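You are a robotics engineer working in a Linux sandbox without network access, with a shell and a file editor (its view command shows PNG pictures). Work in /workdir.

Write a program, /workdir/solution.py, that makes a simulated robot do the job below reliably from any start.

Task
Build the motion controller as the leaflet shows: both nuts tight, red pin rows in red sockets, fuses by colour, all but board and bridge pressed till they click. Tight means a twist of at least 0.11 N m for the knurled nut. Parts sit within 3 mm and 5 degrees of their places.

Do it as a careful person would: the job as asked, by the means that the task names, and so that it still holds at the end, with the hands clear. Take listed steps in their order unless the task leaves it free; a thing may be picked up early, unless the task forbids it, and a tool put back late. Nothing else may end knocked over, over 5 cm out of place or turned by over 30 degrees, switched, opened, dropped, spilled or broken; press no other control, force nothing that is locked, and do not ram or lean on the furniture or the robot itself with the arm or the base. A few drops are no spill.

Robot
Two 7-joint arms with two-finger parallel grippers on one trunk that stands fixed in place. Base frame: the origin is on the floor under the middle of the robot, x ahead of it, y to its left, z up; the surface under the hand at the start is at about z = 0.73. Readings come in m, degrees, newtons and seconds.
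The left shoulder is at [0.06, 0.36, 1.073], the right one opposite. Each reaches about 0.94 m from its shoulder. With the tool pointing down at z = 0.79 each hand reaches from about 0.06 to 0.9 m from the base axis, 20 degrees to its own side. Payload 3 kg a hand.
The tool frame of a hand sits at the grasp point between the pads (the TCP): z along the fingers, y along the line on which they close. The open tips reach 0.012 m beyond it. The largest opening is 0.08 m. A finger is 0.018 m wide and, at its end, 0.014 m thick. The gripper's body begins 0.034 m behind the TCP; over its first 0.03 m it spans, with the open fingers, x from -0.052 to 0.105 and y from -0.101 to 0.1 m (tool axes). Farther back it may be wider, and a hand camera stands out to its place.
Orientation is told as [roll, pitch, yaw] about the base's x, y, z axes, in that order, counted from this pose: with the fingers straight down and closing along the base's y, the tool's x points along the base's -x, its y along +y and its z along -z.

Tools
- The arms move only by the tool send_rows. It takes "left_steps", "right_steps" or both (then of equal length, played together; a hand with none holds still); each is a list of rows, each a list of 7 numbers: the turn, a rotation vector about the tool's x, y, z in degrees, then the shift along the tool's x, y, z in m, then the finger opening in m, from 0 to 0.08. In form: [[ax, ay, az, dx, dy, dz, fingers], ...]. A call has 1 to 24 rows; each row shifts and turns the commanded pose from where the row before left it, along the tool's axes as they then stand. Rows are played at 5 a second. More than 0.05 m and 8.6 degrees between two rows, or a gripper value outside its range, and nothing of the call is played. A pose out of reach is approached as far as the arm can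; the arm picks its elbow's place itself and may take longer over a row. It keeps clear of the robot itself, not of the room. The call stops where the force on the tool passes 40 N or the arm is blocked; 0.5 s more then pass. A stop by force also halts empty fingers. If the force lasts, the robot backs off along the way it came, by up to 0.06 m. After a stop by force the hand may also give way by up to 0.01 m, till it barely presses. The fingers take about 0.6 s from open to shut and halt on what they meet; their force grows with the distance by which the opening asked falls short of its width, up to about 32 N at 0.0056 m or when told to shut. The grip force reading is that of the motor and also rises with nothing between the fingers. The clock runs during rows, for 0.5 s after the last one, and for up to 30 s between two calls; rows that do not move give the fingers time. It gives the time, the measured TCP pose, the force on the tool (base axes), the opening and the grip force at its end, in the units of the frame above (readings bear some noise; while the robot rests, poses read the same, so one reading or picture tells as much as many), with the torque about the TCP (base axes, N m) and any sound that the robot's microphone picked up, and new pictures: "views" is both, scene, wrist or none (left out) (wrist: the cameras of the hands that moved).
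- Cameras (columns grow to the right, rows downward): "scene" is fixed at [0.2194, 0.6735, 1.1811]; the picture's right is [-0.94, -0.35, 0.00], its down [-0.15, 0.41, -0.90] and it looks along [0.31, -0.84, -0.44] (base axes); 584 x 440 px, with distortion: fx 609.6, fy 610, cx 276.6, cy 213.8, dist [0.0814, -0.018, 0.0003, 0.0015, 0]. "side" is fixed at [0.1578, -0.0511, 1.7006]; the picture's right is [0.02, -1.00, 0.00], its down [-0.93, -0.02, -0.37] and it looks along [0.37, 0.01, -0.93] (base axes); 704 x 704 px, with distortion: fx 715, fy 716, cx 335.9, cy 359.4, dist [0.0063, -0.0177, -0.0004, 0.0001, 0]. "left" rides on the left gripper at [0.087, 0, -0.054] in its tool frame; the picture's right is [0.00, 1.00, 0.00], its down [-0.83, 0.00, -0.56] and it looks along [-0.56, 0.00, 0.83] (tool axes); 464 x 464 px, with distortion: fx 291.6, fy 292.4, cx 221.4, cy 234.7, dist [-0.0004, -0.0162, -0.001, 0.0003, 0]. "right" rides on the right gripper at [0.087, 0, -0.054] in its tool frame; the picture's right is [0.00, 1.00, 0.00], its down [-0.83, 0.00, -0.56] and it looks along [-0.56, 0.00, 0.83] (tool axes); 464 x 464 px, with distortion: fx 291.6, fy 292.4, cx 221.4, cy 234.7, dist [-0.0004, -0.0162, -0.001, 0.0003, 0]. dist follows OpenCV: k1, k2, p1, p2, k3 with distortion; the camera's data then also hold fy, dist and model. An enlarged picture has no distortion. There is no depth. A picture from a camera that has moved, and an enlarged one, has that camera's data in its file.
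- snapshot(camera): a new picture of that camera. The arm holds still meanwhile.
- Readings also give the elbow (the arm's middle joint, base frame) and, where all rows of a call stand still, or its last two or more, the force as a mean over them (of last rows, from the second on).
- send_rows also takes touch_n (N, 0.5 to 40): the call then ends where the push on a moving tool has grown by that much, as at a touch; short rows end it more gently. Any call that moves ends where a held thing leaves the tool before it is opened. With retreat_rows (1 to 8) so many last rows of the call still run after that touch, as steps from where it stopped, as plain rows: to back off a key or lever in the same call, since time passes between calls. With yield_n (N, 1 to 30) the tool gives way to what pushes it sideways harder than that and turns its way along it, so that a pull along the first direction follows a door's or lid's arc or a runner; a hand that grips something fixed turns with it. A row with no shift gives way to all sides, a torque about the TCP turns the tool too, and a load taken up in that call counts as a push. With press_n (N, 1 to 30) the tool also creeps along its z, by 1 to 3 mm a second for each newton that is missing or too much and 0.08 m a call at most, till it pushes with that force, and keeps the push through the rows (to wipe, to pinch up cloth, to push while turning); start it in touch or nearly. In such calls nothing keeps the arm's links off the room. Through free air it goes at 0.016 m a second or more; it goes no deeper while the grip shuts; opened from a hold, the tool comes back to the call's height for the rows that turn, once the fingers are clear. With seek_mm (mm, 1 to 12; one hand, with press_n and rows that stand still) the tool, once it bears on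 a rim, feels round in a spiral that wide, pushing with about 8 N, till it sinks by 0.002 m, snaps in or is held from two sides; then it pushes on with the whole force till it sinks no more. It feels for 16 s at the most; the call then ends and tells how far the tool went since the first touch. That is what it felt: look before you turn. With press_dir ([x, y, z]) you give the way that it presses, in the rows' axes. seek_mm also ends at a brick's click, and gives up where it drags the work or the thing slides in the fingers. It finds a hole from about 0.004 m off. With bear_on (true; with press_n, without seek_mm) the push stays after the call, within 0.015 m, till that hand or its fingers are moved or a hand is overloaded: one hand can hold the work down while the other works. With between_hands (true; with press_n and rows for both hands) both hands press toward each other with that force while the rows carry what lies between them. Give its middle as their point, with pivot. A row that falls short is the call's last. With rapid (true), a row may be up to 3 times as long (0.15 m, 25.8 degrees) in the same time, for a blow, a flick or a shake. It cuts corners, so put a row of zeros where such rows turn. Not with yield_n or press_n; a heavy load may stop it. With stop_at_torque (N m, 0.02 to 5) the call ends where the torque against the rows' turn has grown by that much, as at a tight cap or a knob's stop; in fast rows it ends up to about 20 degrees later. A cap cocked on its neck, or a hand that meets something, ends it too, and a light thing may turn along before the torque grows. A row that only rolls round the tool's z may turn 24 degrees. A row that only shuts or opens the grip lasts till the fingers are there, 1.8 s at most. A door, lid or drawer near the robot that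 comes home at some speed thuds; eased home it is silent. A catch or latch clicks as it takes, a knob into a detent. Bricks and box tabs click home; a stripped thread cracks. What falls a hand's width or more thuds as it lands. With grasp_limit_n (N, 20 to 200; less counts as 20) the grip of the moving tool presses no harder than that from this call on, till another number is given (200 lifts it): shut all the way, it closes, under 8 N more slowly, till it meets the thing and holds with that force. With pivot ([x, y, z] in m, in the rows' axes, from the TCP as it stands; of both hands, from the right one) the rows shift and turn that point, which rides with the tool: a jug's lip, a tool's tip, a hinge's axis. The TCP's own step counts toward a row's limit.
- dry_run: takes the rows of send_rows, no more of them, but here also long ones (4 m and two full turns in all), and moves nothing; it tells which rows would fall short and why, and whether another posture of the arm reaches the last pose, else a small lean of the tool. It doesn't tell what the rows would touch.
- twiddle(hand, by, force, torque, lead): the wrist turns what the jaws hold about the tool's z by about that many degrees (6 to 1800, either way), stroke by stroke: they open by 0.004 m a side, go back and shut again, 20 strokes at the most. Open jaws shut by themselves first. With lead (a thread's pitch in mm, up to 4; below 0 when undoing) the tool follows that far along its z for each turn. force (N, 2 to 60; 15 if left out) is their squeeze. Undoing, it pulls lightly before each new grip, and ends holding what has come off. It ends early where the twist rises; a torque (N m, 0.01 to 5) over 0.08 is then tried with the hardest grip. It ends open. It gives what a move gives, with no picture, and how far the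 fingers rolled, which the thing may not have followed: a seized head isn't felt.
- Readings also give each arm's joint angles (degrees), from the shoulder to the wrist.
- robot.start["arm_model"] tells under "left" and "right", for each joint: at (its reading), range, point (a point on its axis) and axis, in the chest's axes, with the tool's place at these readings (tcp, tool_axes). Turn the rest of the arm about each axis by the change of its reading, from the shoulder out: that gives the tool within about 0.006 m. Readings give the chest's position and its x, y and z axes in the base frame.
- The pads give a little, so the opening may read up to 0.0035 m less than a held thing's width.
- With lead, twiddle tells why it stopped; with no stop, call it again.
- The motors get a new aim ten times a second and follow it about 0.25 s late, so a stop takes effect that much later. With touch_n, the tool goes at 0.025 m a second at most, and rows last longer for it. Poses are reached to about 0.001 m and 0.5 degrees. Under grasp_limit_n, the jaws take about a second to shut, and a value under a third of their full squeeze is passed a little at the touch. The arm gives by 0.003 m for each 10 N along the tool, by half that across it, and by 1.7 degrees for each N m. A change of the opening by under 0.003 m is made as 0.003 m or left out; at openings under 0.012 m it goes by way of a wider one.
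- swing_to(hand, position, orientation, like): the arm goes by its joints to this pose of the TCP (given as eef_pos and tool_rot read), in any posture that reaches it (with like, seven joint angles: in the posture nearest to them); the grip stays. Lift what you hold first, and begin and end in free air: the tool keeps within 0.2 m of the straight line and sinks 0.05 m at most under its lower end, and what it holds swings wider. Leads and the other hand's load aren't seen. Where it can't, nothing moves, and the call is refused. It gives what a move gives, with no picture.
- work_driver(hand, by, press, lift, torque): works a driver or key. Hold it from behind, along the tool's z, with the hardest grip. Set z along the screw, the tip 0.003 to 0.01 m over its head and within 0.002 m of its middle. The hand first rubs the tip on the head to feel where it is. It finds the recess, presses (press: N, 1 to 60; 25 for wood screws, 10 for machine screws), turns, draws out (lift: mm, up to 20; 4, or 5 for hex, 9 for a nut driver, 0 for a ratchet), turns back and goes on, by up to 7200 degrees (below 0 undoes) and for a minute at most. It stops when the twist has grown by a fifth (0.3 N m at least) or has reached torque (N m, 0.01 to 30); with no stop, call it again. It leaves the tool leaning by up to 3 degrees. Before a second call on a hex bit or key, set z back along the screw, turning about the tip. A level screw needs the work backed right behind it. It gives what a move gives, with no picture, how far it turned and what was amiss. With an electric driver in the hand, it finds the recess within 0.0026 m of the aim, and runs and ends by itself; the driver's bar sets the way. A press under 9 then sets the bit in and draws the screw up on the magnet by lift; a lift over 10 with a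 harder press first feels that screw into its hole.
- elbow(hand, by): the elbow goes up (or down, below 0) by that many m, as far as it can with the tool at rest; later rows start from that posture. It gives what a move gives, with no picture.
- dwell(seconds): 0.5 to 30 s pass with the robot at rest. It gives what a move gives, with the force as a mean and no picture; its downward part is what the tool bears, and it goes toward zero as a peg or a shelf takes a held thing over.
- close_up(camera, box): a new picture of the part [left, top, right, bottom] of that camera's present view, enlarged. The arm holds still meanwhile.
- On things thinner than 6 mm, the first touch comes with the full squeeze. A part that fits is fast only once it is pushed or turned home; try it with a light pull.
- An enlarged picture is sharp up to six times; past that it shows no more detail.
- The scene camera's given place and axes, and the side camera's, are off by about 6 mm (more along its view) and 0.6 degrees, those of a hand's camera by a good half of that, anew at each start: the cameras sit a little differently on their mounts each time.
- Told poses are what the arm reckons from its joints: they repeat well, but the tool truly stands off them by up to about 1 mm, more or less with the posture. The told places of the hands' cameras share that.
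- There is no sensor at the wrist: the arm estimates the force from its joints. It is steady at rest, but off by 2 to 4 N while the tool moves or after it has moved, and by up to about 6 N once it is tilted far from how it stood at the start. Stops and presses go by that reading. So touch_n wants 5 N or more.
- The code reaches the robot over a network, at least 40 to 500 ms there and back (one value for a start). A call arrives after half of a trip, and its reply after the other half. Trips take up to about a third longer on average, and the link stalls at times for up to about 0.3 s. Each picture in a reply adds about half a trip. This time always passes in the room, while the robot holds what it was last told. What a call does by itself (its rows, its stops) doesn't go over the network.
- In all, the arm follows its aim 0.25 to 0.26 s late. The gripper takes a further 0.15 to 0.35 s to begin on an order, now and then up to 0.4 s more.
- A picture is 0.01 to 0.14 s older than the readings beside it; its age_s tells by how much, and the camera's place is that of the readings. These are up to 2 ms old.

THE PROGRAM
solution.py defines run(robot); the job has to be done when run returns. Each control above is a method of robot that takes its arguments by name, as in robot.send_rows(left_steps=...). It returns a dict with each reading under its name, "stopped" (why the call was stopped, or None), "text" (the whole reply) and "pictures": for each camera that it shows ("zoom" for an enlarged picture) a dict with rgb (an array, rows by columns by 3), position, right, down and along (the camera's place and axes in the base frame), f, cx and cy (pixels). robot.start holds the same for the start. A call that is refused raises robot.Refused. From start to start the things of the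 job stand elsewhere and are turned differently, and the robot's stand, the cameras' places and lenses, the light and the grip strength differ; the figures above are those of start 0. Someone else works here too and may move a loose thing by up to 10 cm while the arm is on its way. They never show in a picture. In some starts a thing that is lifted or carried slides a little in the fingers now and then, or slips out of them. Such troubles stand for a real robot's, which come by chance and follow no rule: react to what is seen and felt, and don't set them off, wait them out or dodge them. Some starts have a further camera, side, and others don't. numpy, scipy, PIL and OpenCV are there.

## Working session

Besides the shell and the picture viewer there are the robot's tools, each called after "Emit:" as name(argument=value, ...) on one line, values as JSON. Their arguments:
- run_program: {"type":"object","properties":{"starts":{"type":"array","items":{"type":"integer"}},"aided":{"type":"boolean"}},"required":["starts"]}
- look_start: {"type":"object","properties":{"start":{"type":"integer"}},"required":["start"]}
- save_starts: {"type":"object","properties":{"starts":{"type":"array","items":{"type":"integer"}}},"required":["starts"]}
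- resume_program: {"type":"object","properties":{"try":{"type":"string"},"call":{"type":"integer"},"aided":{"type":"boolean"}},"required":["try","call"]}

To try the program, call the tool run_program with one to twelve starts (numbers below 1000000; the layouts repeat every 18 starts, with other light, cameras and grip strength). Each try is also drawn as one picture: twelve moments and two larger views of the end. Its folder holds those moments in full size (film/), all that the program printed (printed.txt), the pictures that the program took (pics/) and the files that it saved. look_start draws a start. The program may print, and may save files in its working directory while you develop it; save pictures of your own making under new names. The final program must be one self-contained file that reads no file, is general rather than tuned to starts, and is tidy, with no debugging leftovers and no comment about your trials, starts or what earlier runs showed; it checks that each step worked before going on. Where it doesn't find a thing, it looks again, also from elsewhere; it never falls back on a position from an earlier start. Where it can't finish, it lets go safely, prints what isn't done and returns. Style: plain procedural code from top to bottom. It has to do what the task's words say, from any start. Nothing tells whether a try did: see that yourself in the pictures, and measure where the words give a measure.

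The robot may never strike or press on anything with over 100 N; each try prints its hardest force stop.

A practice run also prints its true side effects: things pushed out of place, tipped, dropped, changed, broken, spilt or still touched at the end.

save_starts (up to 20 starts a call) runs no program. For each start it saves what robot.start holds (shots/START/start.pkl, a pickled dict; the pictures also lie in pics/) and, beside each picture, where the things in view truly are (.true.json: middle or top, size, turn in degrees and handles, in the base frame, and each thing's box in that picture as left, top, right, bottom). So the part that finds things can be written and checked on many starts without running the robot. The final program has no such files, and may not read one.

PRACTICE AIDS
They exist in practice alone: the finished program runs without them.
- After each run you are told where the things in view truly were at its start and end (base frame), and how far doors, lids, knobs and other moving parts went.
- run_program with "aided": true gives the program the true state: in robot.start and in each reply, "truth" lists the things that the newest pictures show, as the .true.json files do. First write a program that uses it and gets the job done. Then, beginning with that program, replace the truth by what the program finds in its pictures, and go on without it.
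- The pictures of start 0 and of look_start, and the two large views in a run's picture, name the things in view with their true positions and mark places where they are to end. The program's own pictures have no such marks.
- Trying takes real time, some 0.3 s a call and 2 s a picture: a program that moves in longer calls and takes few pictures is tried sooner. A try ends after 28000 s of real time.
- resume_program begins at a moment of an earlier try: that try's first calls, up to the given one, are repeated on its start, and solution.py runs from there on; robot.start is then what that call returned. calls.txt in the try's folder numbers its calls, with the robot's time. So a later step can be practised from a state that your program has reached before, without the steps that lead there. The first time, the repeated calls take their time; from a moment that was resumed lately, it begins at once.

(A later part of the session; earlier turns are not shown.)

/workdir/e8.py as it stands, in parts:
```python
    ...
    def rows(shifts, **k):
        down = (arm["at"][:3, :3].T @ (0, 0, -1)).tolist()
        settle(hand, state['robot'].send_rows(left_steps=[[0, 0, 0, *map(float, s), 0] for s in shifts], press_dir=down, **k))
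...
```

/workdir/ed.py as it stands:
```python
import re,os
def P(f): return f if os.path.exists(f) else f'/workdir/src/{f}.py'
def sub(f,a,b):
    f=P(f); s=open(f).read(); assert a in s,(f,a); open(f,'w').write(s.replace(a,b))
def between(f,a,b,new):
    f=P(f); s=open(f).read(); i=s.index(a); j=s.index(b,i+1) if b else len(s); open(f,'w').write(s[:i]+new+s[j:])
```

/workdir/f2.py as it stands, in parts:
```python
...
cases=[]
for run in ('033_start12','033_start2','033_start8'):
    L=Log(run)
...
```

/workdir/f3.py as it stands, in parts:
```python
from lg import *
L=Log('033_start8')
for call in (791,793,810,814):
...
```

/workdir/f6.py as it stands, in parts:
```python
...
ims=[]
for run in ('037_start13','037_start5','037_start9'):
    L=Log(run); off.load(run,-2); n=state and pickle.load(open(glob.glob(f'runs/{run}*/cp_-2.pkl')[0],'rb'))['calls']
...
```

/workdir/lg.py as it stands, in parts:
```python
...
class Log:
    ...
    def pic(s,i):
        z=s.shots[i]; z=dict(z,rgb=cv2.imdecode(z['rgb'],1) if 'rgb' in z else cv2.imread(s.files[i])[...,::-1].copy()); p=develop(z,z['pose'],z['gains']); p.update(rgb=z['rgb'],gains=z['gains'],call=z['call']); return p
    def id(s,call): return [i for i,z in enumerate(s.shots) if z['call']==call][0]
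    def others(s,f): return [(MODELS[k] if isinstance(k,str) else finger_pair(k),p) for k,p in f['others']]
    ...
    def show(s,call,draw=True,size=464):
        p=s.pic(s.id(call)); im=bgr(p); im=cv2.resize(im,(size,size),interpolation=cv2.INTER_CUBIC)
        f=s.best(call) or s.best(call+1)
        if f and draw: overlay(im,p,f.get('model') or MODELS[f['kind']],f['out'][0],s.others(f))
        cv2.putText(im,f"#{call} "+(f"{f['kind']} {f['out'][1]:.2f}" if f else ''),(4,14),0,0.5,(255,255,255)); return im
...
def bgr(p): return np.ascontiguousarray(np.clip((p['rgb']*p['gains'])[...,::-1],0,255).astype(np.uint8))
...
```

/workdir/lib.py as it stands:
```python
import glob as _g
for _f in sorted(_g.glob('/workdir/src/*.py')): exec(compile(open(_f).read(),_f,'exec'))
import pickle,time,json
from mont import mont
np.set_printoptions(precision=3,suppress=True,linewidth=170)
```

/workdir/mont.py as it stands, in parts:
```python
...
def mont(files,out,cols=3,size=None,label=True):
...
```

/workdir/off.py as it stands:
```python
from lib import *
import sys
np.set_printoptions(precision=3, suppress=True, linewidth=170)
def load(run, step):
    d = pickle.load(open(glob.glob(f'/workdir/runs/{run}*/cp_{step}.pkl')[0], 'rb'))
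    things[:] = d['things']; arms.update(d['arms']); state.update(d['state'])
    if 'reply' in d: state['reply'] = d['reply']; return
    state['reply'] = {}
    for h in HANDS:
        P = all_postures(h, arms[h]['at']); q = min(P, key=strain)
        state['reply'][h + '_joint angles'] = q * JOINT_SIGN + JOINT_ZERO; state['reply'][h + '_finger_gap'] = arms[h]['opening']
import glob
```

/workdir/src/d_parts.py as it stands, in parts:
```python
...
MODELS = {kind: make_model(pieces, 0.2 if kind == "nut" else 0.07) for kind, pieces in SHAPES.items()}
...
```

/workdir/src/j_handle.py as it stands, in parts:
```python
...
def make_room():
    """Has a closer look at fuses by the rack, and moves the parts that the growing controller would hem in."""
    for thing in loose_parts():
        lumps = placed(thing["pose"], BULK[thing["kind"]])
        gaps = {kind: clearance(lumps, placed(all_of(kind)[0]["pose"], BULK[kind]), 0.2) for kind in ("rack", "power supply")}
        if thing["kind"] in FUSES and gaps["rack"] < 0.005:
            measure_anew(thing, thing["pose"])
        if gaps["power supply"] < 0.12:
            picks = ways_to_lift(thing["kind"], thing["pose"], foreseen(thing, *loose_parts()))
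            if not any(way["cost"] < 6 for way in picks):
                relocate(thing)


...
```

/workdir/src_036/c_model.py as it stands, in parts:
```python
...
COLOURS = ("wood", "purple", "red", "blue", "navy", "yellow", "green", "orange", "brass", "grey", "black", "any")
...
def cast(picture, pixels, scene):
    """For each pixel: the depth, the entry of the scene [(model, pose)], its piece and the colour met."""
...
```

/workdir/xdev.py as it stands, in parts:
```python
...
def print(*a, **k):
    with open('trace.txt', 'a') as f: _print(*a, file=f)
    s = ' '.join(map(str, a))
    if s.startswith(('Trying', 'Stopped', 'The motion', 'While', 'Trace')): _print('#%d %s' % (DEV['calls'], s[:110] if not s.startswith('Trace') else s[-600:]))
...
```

View /workdir/v/a.jpg

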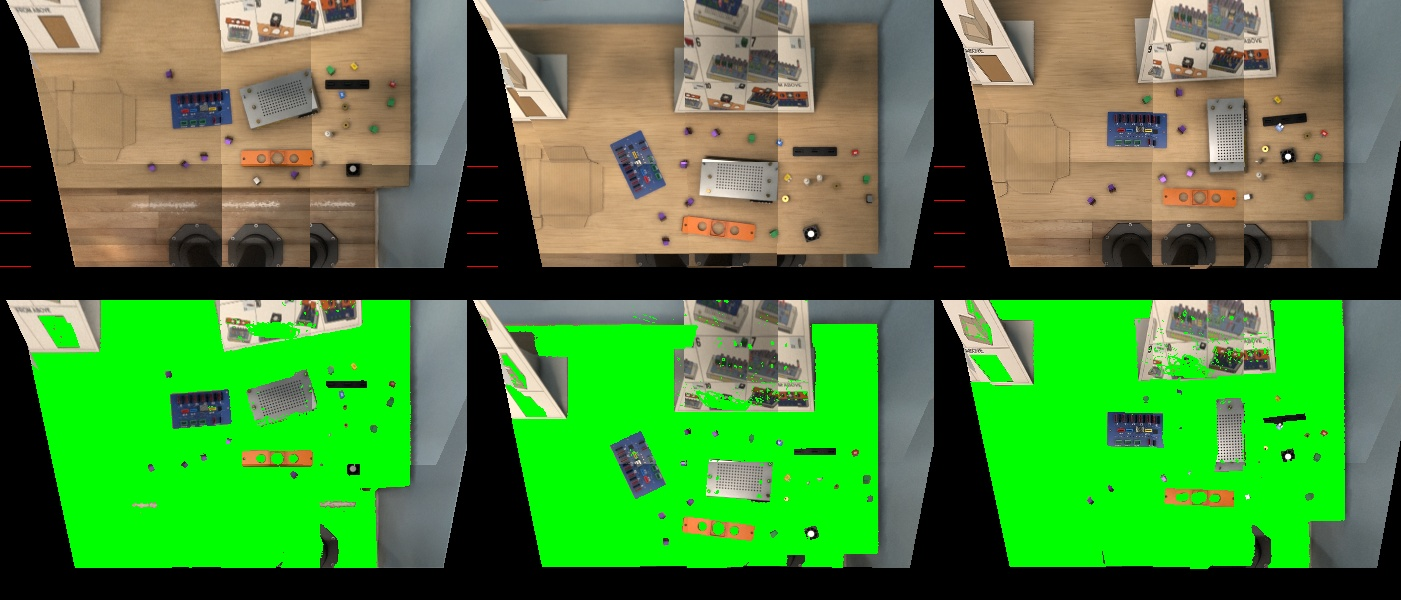

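```bash
cd /workdir && grep -v "measure_anew [rl]\|measure_loose\|measure_contr\|TROUBLE" runs/037_start1/trace.txt | awk '/#2[45][0-9] .*pick/||/#50[0-9] .*pick/||/#49[0-9] .*pick/||/#6[0-2][0-9] .*pick/||/#6[4-7][0-9] .*pick/{n=13} n>0{print; n--}' | cut -c1-150 | head -90
```

```text
#253 t=530 cpu=71 pick driver at [0.6491, -0.2399, 0.7386] up -0.22 right cost 1.5 w 20.4
  #261 closed gap 19.7 grip 36.9
  #262 send_rows STOPPED: stopped in row 5 (right hand): the held thing left the tool
Trying again: the driver has left the hand.
CHECKPOINT r262 call 262 time 545.9
#263 t=547 cpu=72 find_again driver at [0.6486, -0.2382, 0.736] up 1.00
#273 t=557 cpu=73 measure_anew driver at [0.6486, -0.2382, 0.736] up 1.00
#277 t=563 cpu=77 pick driver at [0.6372, -0.2383, 0.7393] up -0.22 right cost 1.0 w 20.4
  #284 closed gap 19.7 grip 37.4
  #286 measure_held right [-0.1  0.   0.5 -0.1  0.4 -0.7] 0.81
  #286 measure_held right [-0.2  0.1  0.7 -0.   0.5 -0.7] 0.84
#286 t=580 cpu=78 pass_over right
  #288 measure_held right [-0.1 -0.   0.2  0.  -0.   0. ] 0.74
#502 t=912 cpu=108 pick blue fuse at [0.4585, 0.0623, 0.7323] up 0.04 left cost 2.8 w 18.4
  #510 closed gap 17.1 grip 36.8
Trying again: the blue fuse has left the hand.
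CHECKPOINT r511 call 511 time 924.6
#511 t=925 cpu=108 lay_down left
#511 t=925 cpu=108 put_down [0.476, 0.043, 0.732]
  #512 swing_to STOPPED: stopped (left hand): the held thing left the tool
  #512 {'heard': 'thud'}
Trying again: the left arm was stopped on its way: stopped (left hand): the held thing left the tool; the commanded pose is now the measured one.
CHECKPOINT r512 call 512 time 925.7
#513 t=927 cpu=108 find_again blue fuse at [0.457, 0.057, 0.7323] up 0.04
#522 t=935 cpu=109 measure_anew blue fuse at [0.457, 0.057, 0.7323] up 0.04
#526 t=941 cpu=111 pick blue fuse at [0.5201, 0.1048, 0.7328] up 0.03 left cost 3.1 w 18.4
#601 t=1061 cpu=133 pick yellow fuse at [0.5891, -0.4214, 0.7343] up 0.03 right cost 2.8 w 18.4
#605 t=1073 cpu=133 find_again yellow fuse at [0.5891, -0.4214, 0.7343] up 0.03
#614 t=1080 cpu=134 measure_anew yellow fuse at [0.5891, -0.4214, 0.7343] up 0.03
#618 t=1086 cpu=138 pick yellow fuse at [0.5888, -0.4216, 0.735] up 0.03 right cost 5.2 w 18.4
  #625 closed gap 18.0 grip 36.8
  #627 measure_held right [-0.1  0.4 -0.   0.1  0.2 -0.4] 0.41
  #627 measure_held right [-0.1  0.5  0.  -0.2  0.2 -0.5] 0.39
Trying again: the yellow fuse is not seen in the hand.
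CHECKPOINT r627 call 627 time 1101.1
#627 t=1101 cpu=139 lay_down right
#627 t=1101 cpu=139 put_down [0.456, 0.003, 0.732]
  #629 measure_held right [-0.   0.4 -0.1 -0.2 -0.1 -0.5] 0.42
  #629 measure_held right [-0.   0.4  0.1 -1.9 -0.1 -0.7] 0.42
  #631 send_rows STOPPED: stopped in row 9 (right hand): the force on the tool changed by as much as was asked
#634 t=1115 cpu=139 find_again yellow fuse at [0.4562, 0.0032, 0.7323] up 0.04
#643 t=1123 cpu=140 measure_anew yellow fuse at [0.4562, 0.0032, 0.7323] up 0.04
#647 t=1129 cpu=145 pick yellow fuse at [0.4559, 0.0027, 0.7337] up 0.03 left cost 1.0 w 18.4
  #654 closed gap 18.0 grip 37.2
  #656 measure_held left [ 0.1  0.1 -0.1  0.6  0.   0.3] 0.76
  #656 measure_held left [ 0.1  0.1 -0.1  0.6  0.   0.3] 0.77
#656 t=1146 cpu=145 put_down [0.456, 0.103, 0.732]
  #658 measure_held left [-0.1  0.  -0.   0.1  0.2  0. ] 0.78
  #658 measure_held left [-0.  -0.  -0.1  0.1  0.   0.1] 0.80
  #660 send_rows STOPPED: stopped in row 9 (left hand): the force on the tool changed by as much as was asked
#663 t=1158 cpu=147 pick yellow fuse at [0.4562, 0.1032, 0.7323] up 0.04 left cost 2.7 w 18.4
  #669 closed gap 17.1 grip 37.3
  #671 measure_held left [ 0.  -0.3  0.   0.4 -0.1 -0. ] 0.80
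  #671 measure_held left [ 0.  -0.4 -0.   0.3 -0.  -0.1] 0.83
#671 t=1167 cpu=147 pass_over left
  #673 measure_held left [ 0.  -0.   0.  -0.1 -0.  -0.1] 0.72
  #673 measure_held left [ 0.  -0.1 -0.  -0.2 -0.  -0.1] 0.71
  #675 swing_to STOPPED: stopped (left hand): the held thing left the tool
  #675 {'heard': 'thud'}
Trying again: the right arm was stopped on its way: stopped (left hand): the held thing left the tool; the commanded pose is now the measured one.
CHECKPOINT r675 call 675 time 1174.5
#676 t=1176 cpu=147 find_again yellow fuse at [0.4599, 0.0952, 0.7323] up 0.04
#686 t=1187 cpu=148 measure_anew yellow fuse at [0.4599, 0.0952, 0.7323] up 0.04
```

```bash
cd /workdir && export OMP_NUM_THREADS=1; cat > f7.py <<'E'
from lg import *
ims=[]
for a in sys.argv[1:]:
    run,cs=a.split(':'); L=Log(run); ims+=[L.show(abs(int(c)),int(c)>0) for c in cs.split(',')]
mont(ims,'v/a.jpg',min(3,len(ims)) if len(ims)!=4 else 2,464)
E
python3 f7.py 037_start13:42,476,480 037_start1:605,627,629
```

```text
Traceback (most recent call last):
  File "/workdir/f7.py", line 4, in <module>
    run,cs=a.split(':'); L=Log(run); ims+=[L.show(abs(int(c)),int(c)>0) for c in cs.split(',')]
                           ~~~^^^^^
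  File "/workdir/lg.py", line 5, in __init__
    f=glob.glob(f'/workdir/runs/{run}*/log.pkl'); assert len(f)==1,f
                                                         ^^^^^^^^^
AssertionError: ['/workdir/runs/037_start1/log.pkl', '/workdir/runs/037_start13/log.pkl']
```

View /workdir/v/a.jpg

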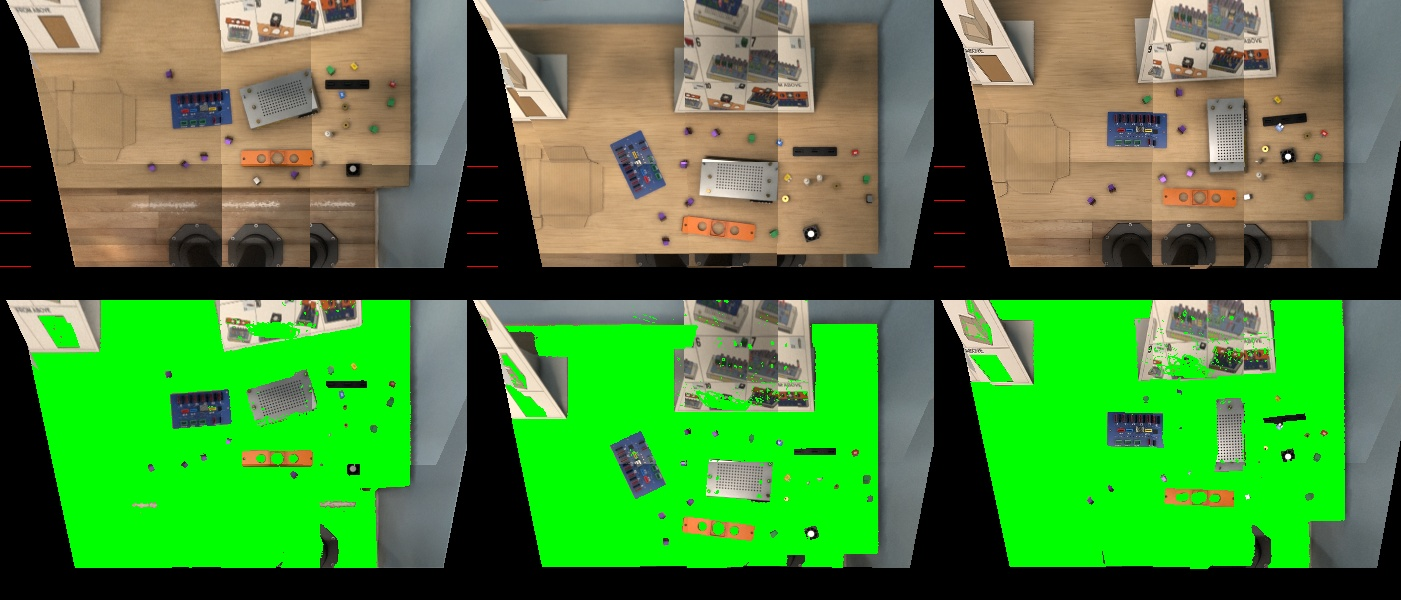

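```bash
cd /workdir && export OMP_NUM_THREADS=1; sed -i 's#runs/{run}\*/log.pkl#runs/{run}/log.pkl#' lg.py; sed -i 's#runs/{run}\*/cp_#runs/{run}/cp_#' off.py; sed -i 's/else 2,464)/else 2,340)/' f7.py; python3 f7.py 037_start13:42,476,480 037_start1:605,627,629
```

```text
Traceback (most recent call last):
  File "/workdir/f7.py", line 4, in <module>
    run,cs=a.split(':'); L=Log(run); ims+=[L.show(abs(int(c)),int(c)>0) for c in cs.split(',')]
                                           ~~~~~~^^^^^^^^^^^^^^^^^^^^^^
  File "/workdir/lg.py", line 15, in show
    p=s.pic(s.id(call)); im=bgr(p); im=cv2.resize(im,(size,size),interpolation=cv2.INTER_CUBIC)
            ~~~~^^^^^^
  File "/workdir/lg.py", line 10, in id
    def id(s,call): return [i for i,z in enumerate(s.shots) if z['call']==call][0]
                           ~~~~~~~~~~~~~~~~~~~~~~~~~~~~~~~~~~~~~~~~~~~~~~~~~~~~^^^
IndexError: list index out of range
```

View /workdir/v/a.jpg

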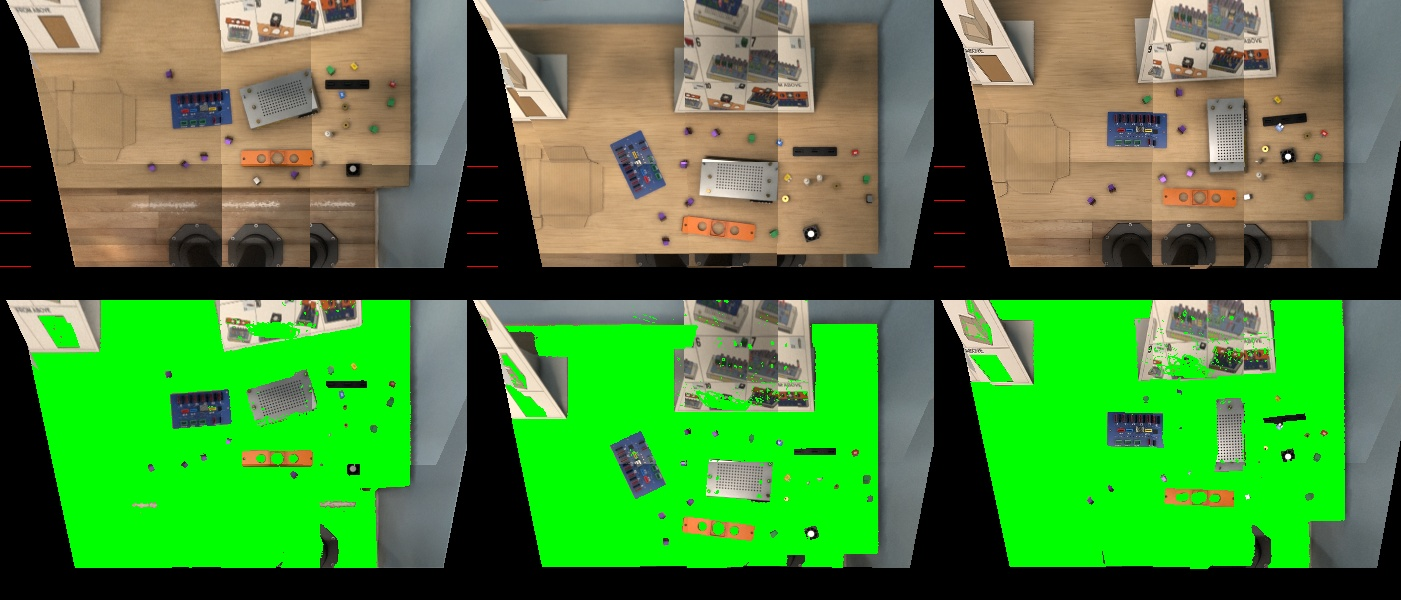

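```bash
cd /workdir && export OMP_NUM_THREADS=1; python3 - <<'E'
from ed import *
sub('lg.py',"return [i for i,z in enumerate(s.shots) if z['call']==call][0]","return [i for i,z in enumerate(s.shots) if z['call']<=call][-1]")
sub('lg.py',"p=s.pic(s.id(call)); im=bgr(p)","p=s.pic(s.id(call)); call=p['call']; im=bgr(p)")
E
python3 f7.py 037_start13:42,476,480 037_start1:605,627,629 && echo ok
```

```text
ok
```

View /workdir/v/a.jpg

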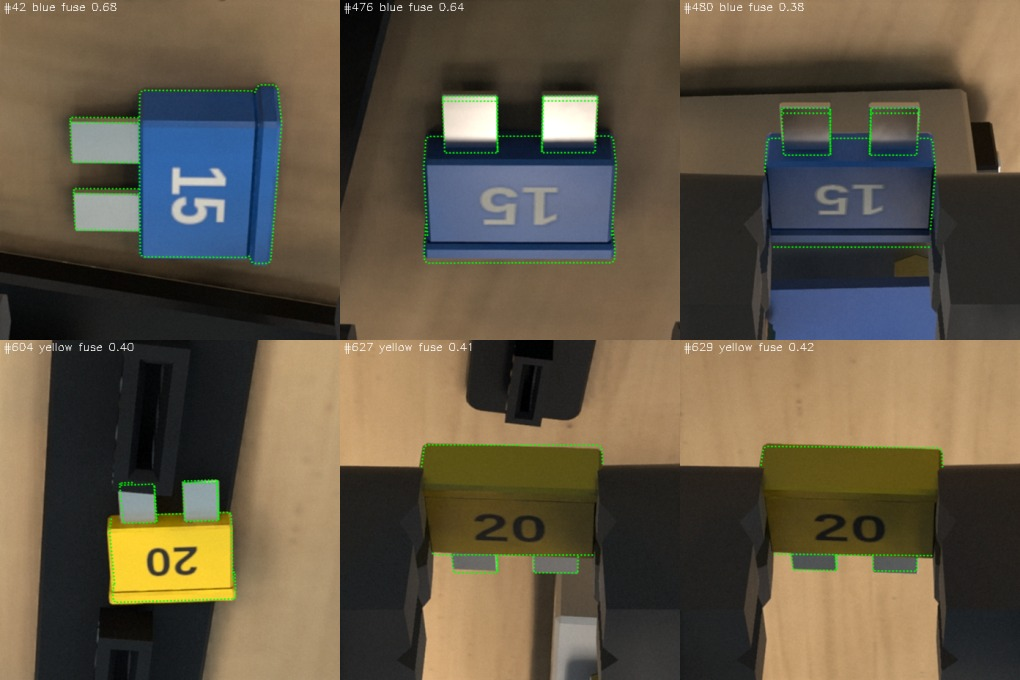

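```bash
cd /workdir && export OMP_NUM_THREADS=1; cat > f8.py <<'E'
from lg import *
np.set_printoptions(precision=2, suppress=True, linewidth=170)
for run in ('037_start1','037_start5','037_start9','033_start2','033_start8','033_start12'):
    L=Log(run)
    for kind,col in (('blue fuse','blue'),('controller','navy')):
        F={f['call']:f for f in L.fits if f['kind']==kind and f['out'][1]>0.65}; F=list(F.values()); F=F[::max(1,len(F)//5)]; rows=[]
        for f in F:
            p=L.pic(f['ids'][-1]); px=np.stack(np.meshgrid(np.arange(2,460,4),np.arange(2,460,4)),-1).reshape(-1,2)
            _,e,_,c=cast(p,px,[(f['model'] or MODELS[kind],f['out'][0])]+L.others(f)); m=(e==0)&(c==COLOURS.index(col))
            if m.sum()<50: continue
            hsv=cv2.cvtColor(cv2.GaussianBlur(np.float32(p['rgb']*p['gains']),(0,0),1),cv2.COLOR_RGB2HSV)[px[m,1],px[m,0]]; q=np.median(hsv,0); rows.append(f'{q[0]:.0f}/{q[1]:.2f}/{q[2]:.0f}')
        print(run,kind[:4],' '.join(rows))
E
python3 f8.py
```

```text
037_start1 blue 215/0.63/159 213/0.74/128 215/0.70/136 213/0.77/144 219/0.51/89 218/0.50/117
037_start1 cont 221/0.48/78 221/0.54/83 223/0.45/71 222/0.42/98 225/0.36/85
037_start5 blue 216/0.60/146 218/0.44/107 220/0.40/142 212/0.76/146 213/0.77/84 214/0.63/69
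037_start5 cont 222/0.51/94 222/0.53/52 219/0.71/62 219/0.67/55 221/0.49/66
037_start9 blue 213/0.76/143 214/0.71/136 213/0.79/153 213/0.74/156 218/0.36/85
037_start9 cont 219/0.62/68 220/0.61/59 219/0.64/63 225/0.38/81 221/0.60/49
033_start2 blue 214/0.76/126 218/0.57/66 215/0.73/140 217/0.60/54 216/0.57/97
033_start2 cont 220/0.66/53 220/0.59/76 221/0.52/67 221/0.63/69 226/0.36/73
033_start8 blue 213/0.77/145 221/0.37/82 215/0.71/85 217/0.51/76 220/0.52/73
033_start8 cont 220/0.61/66 221/0.59/67 222/0.62/55 225/0.59/35 222/0.42/64
033_start12 blue 213/0.78/126 220/0.62/64 212/0.76/138 216/0.57/75 222/0.54/72
033_start12 cont 221/0.65/57 220/0.58/59 223/0.61/43 221/0.63/64 222/0.56/43
```

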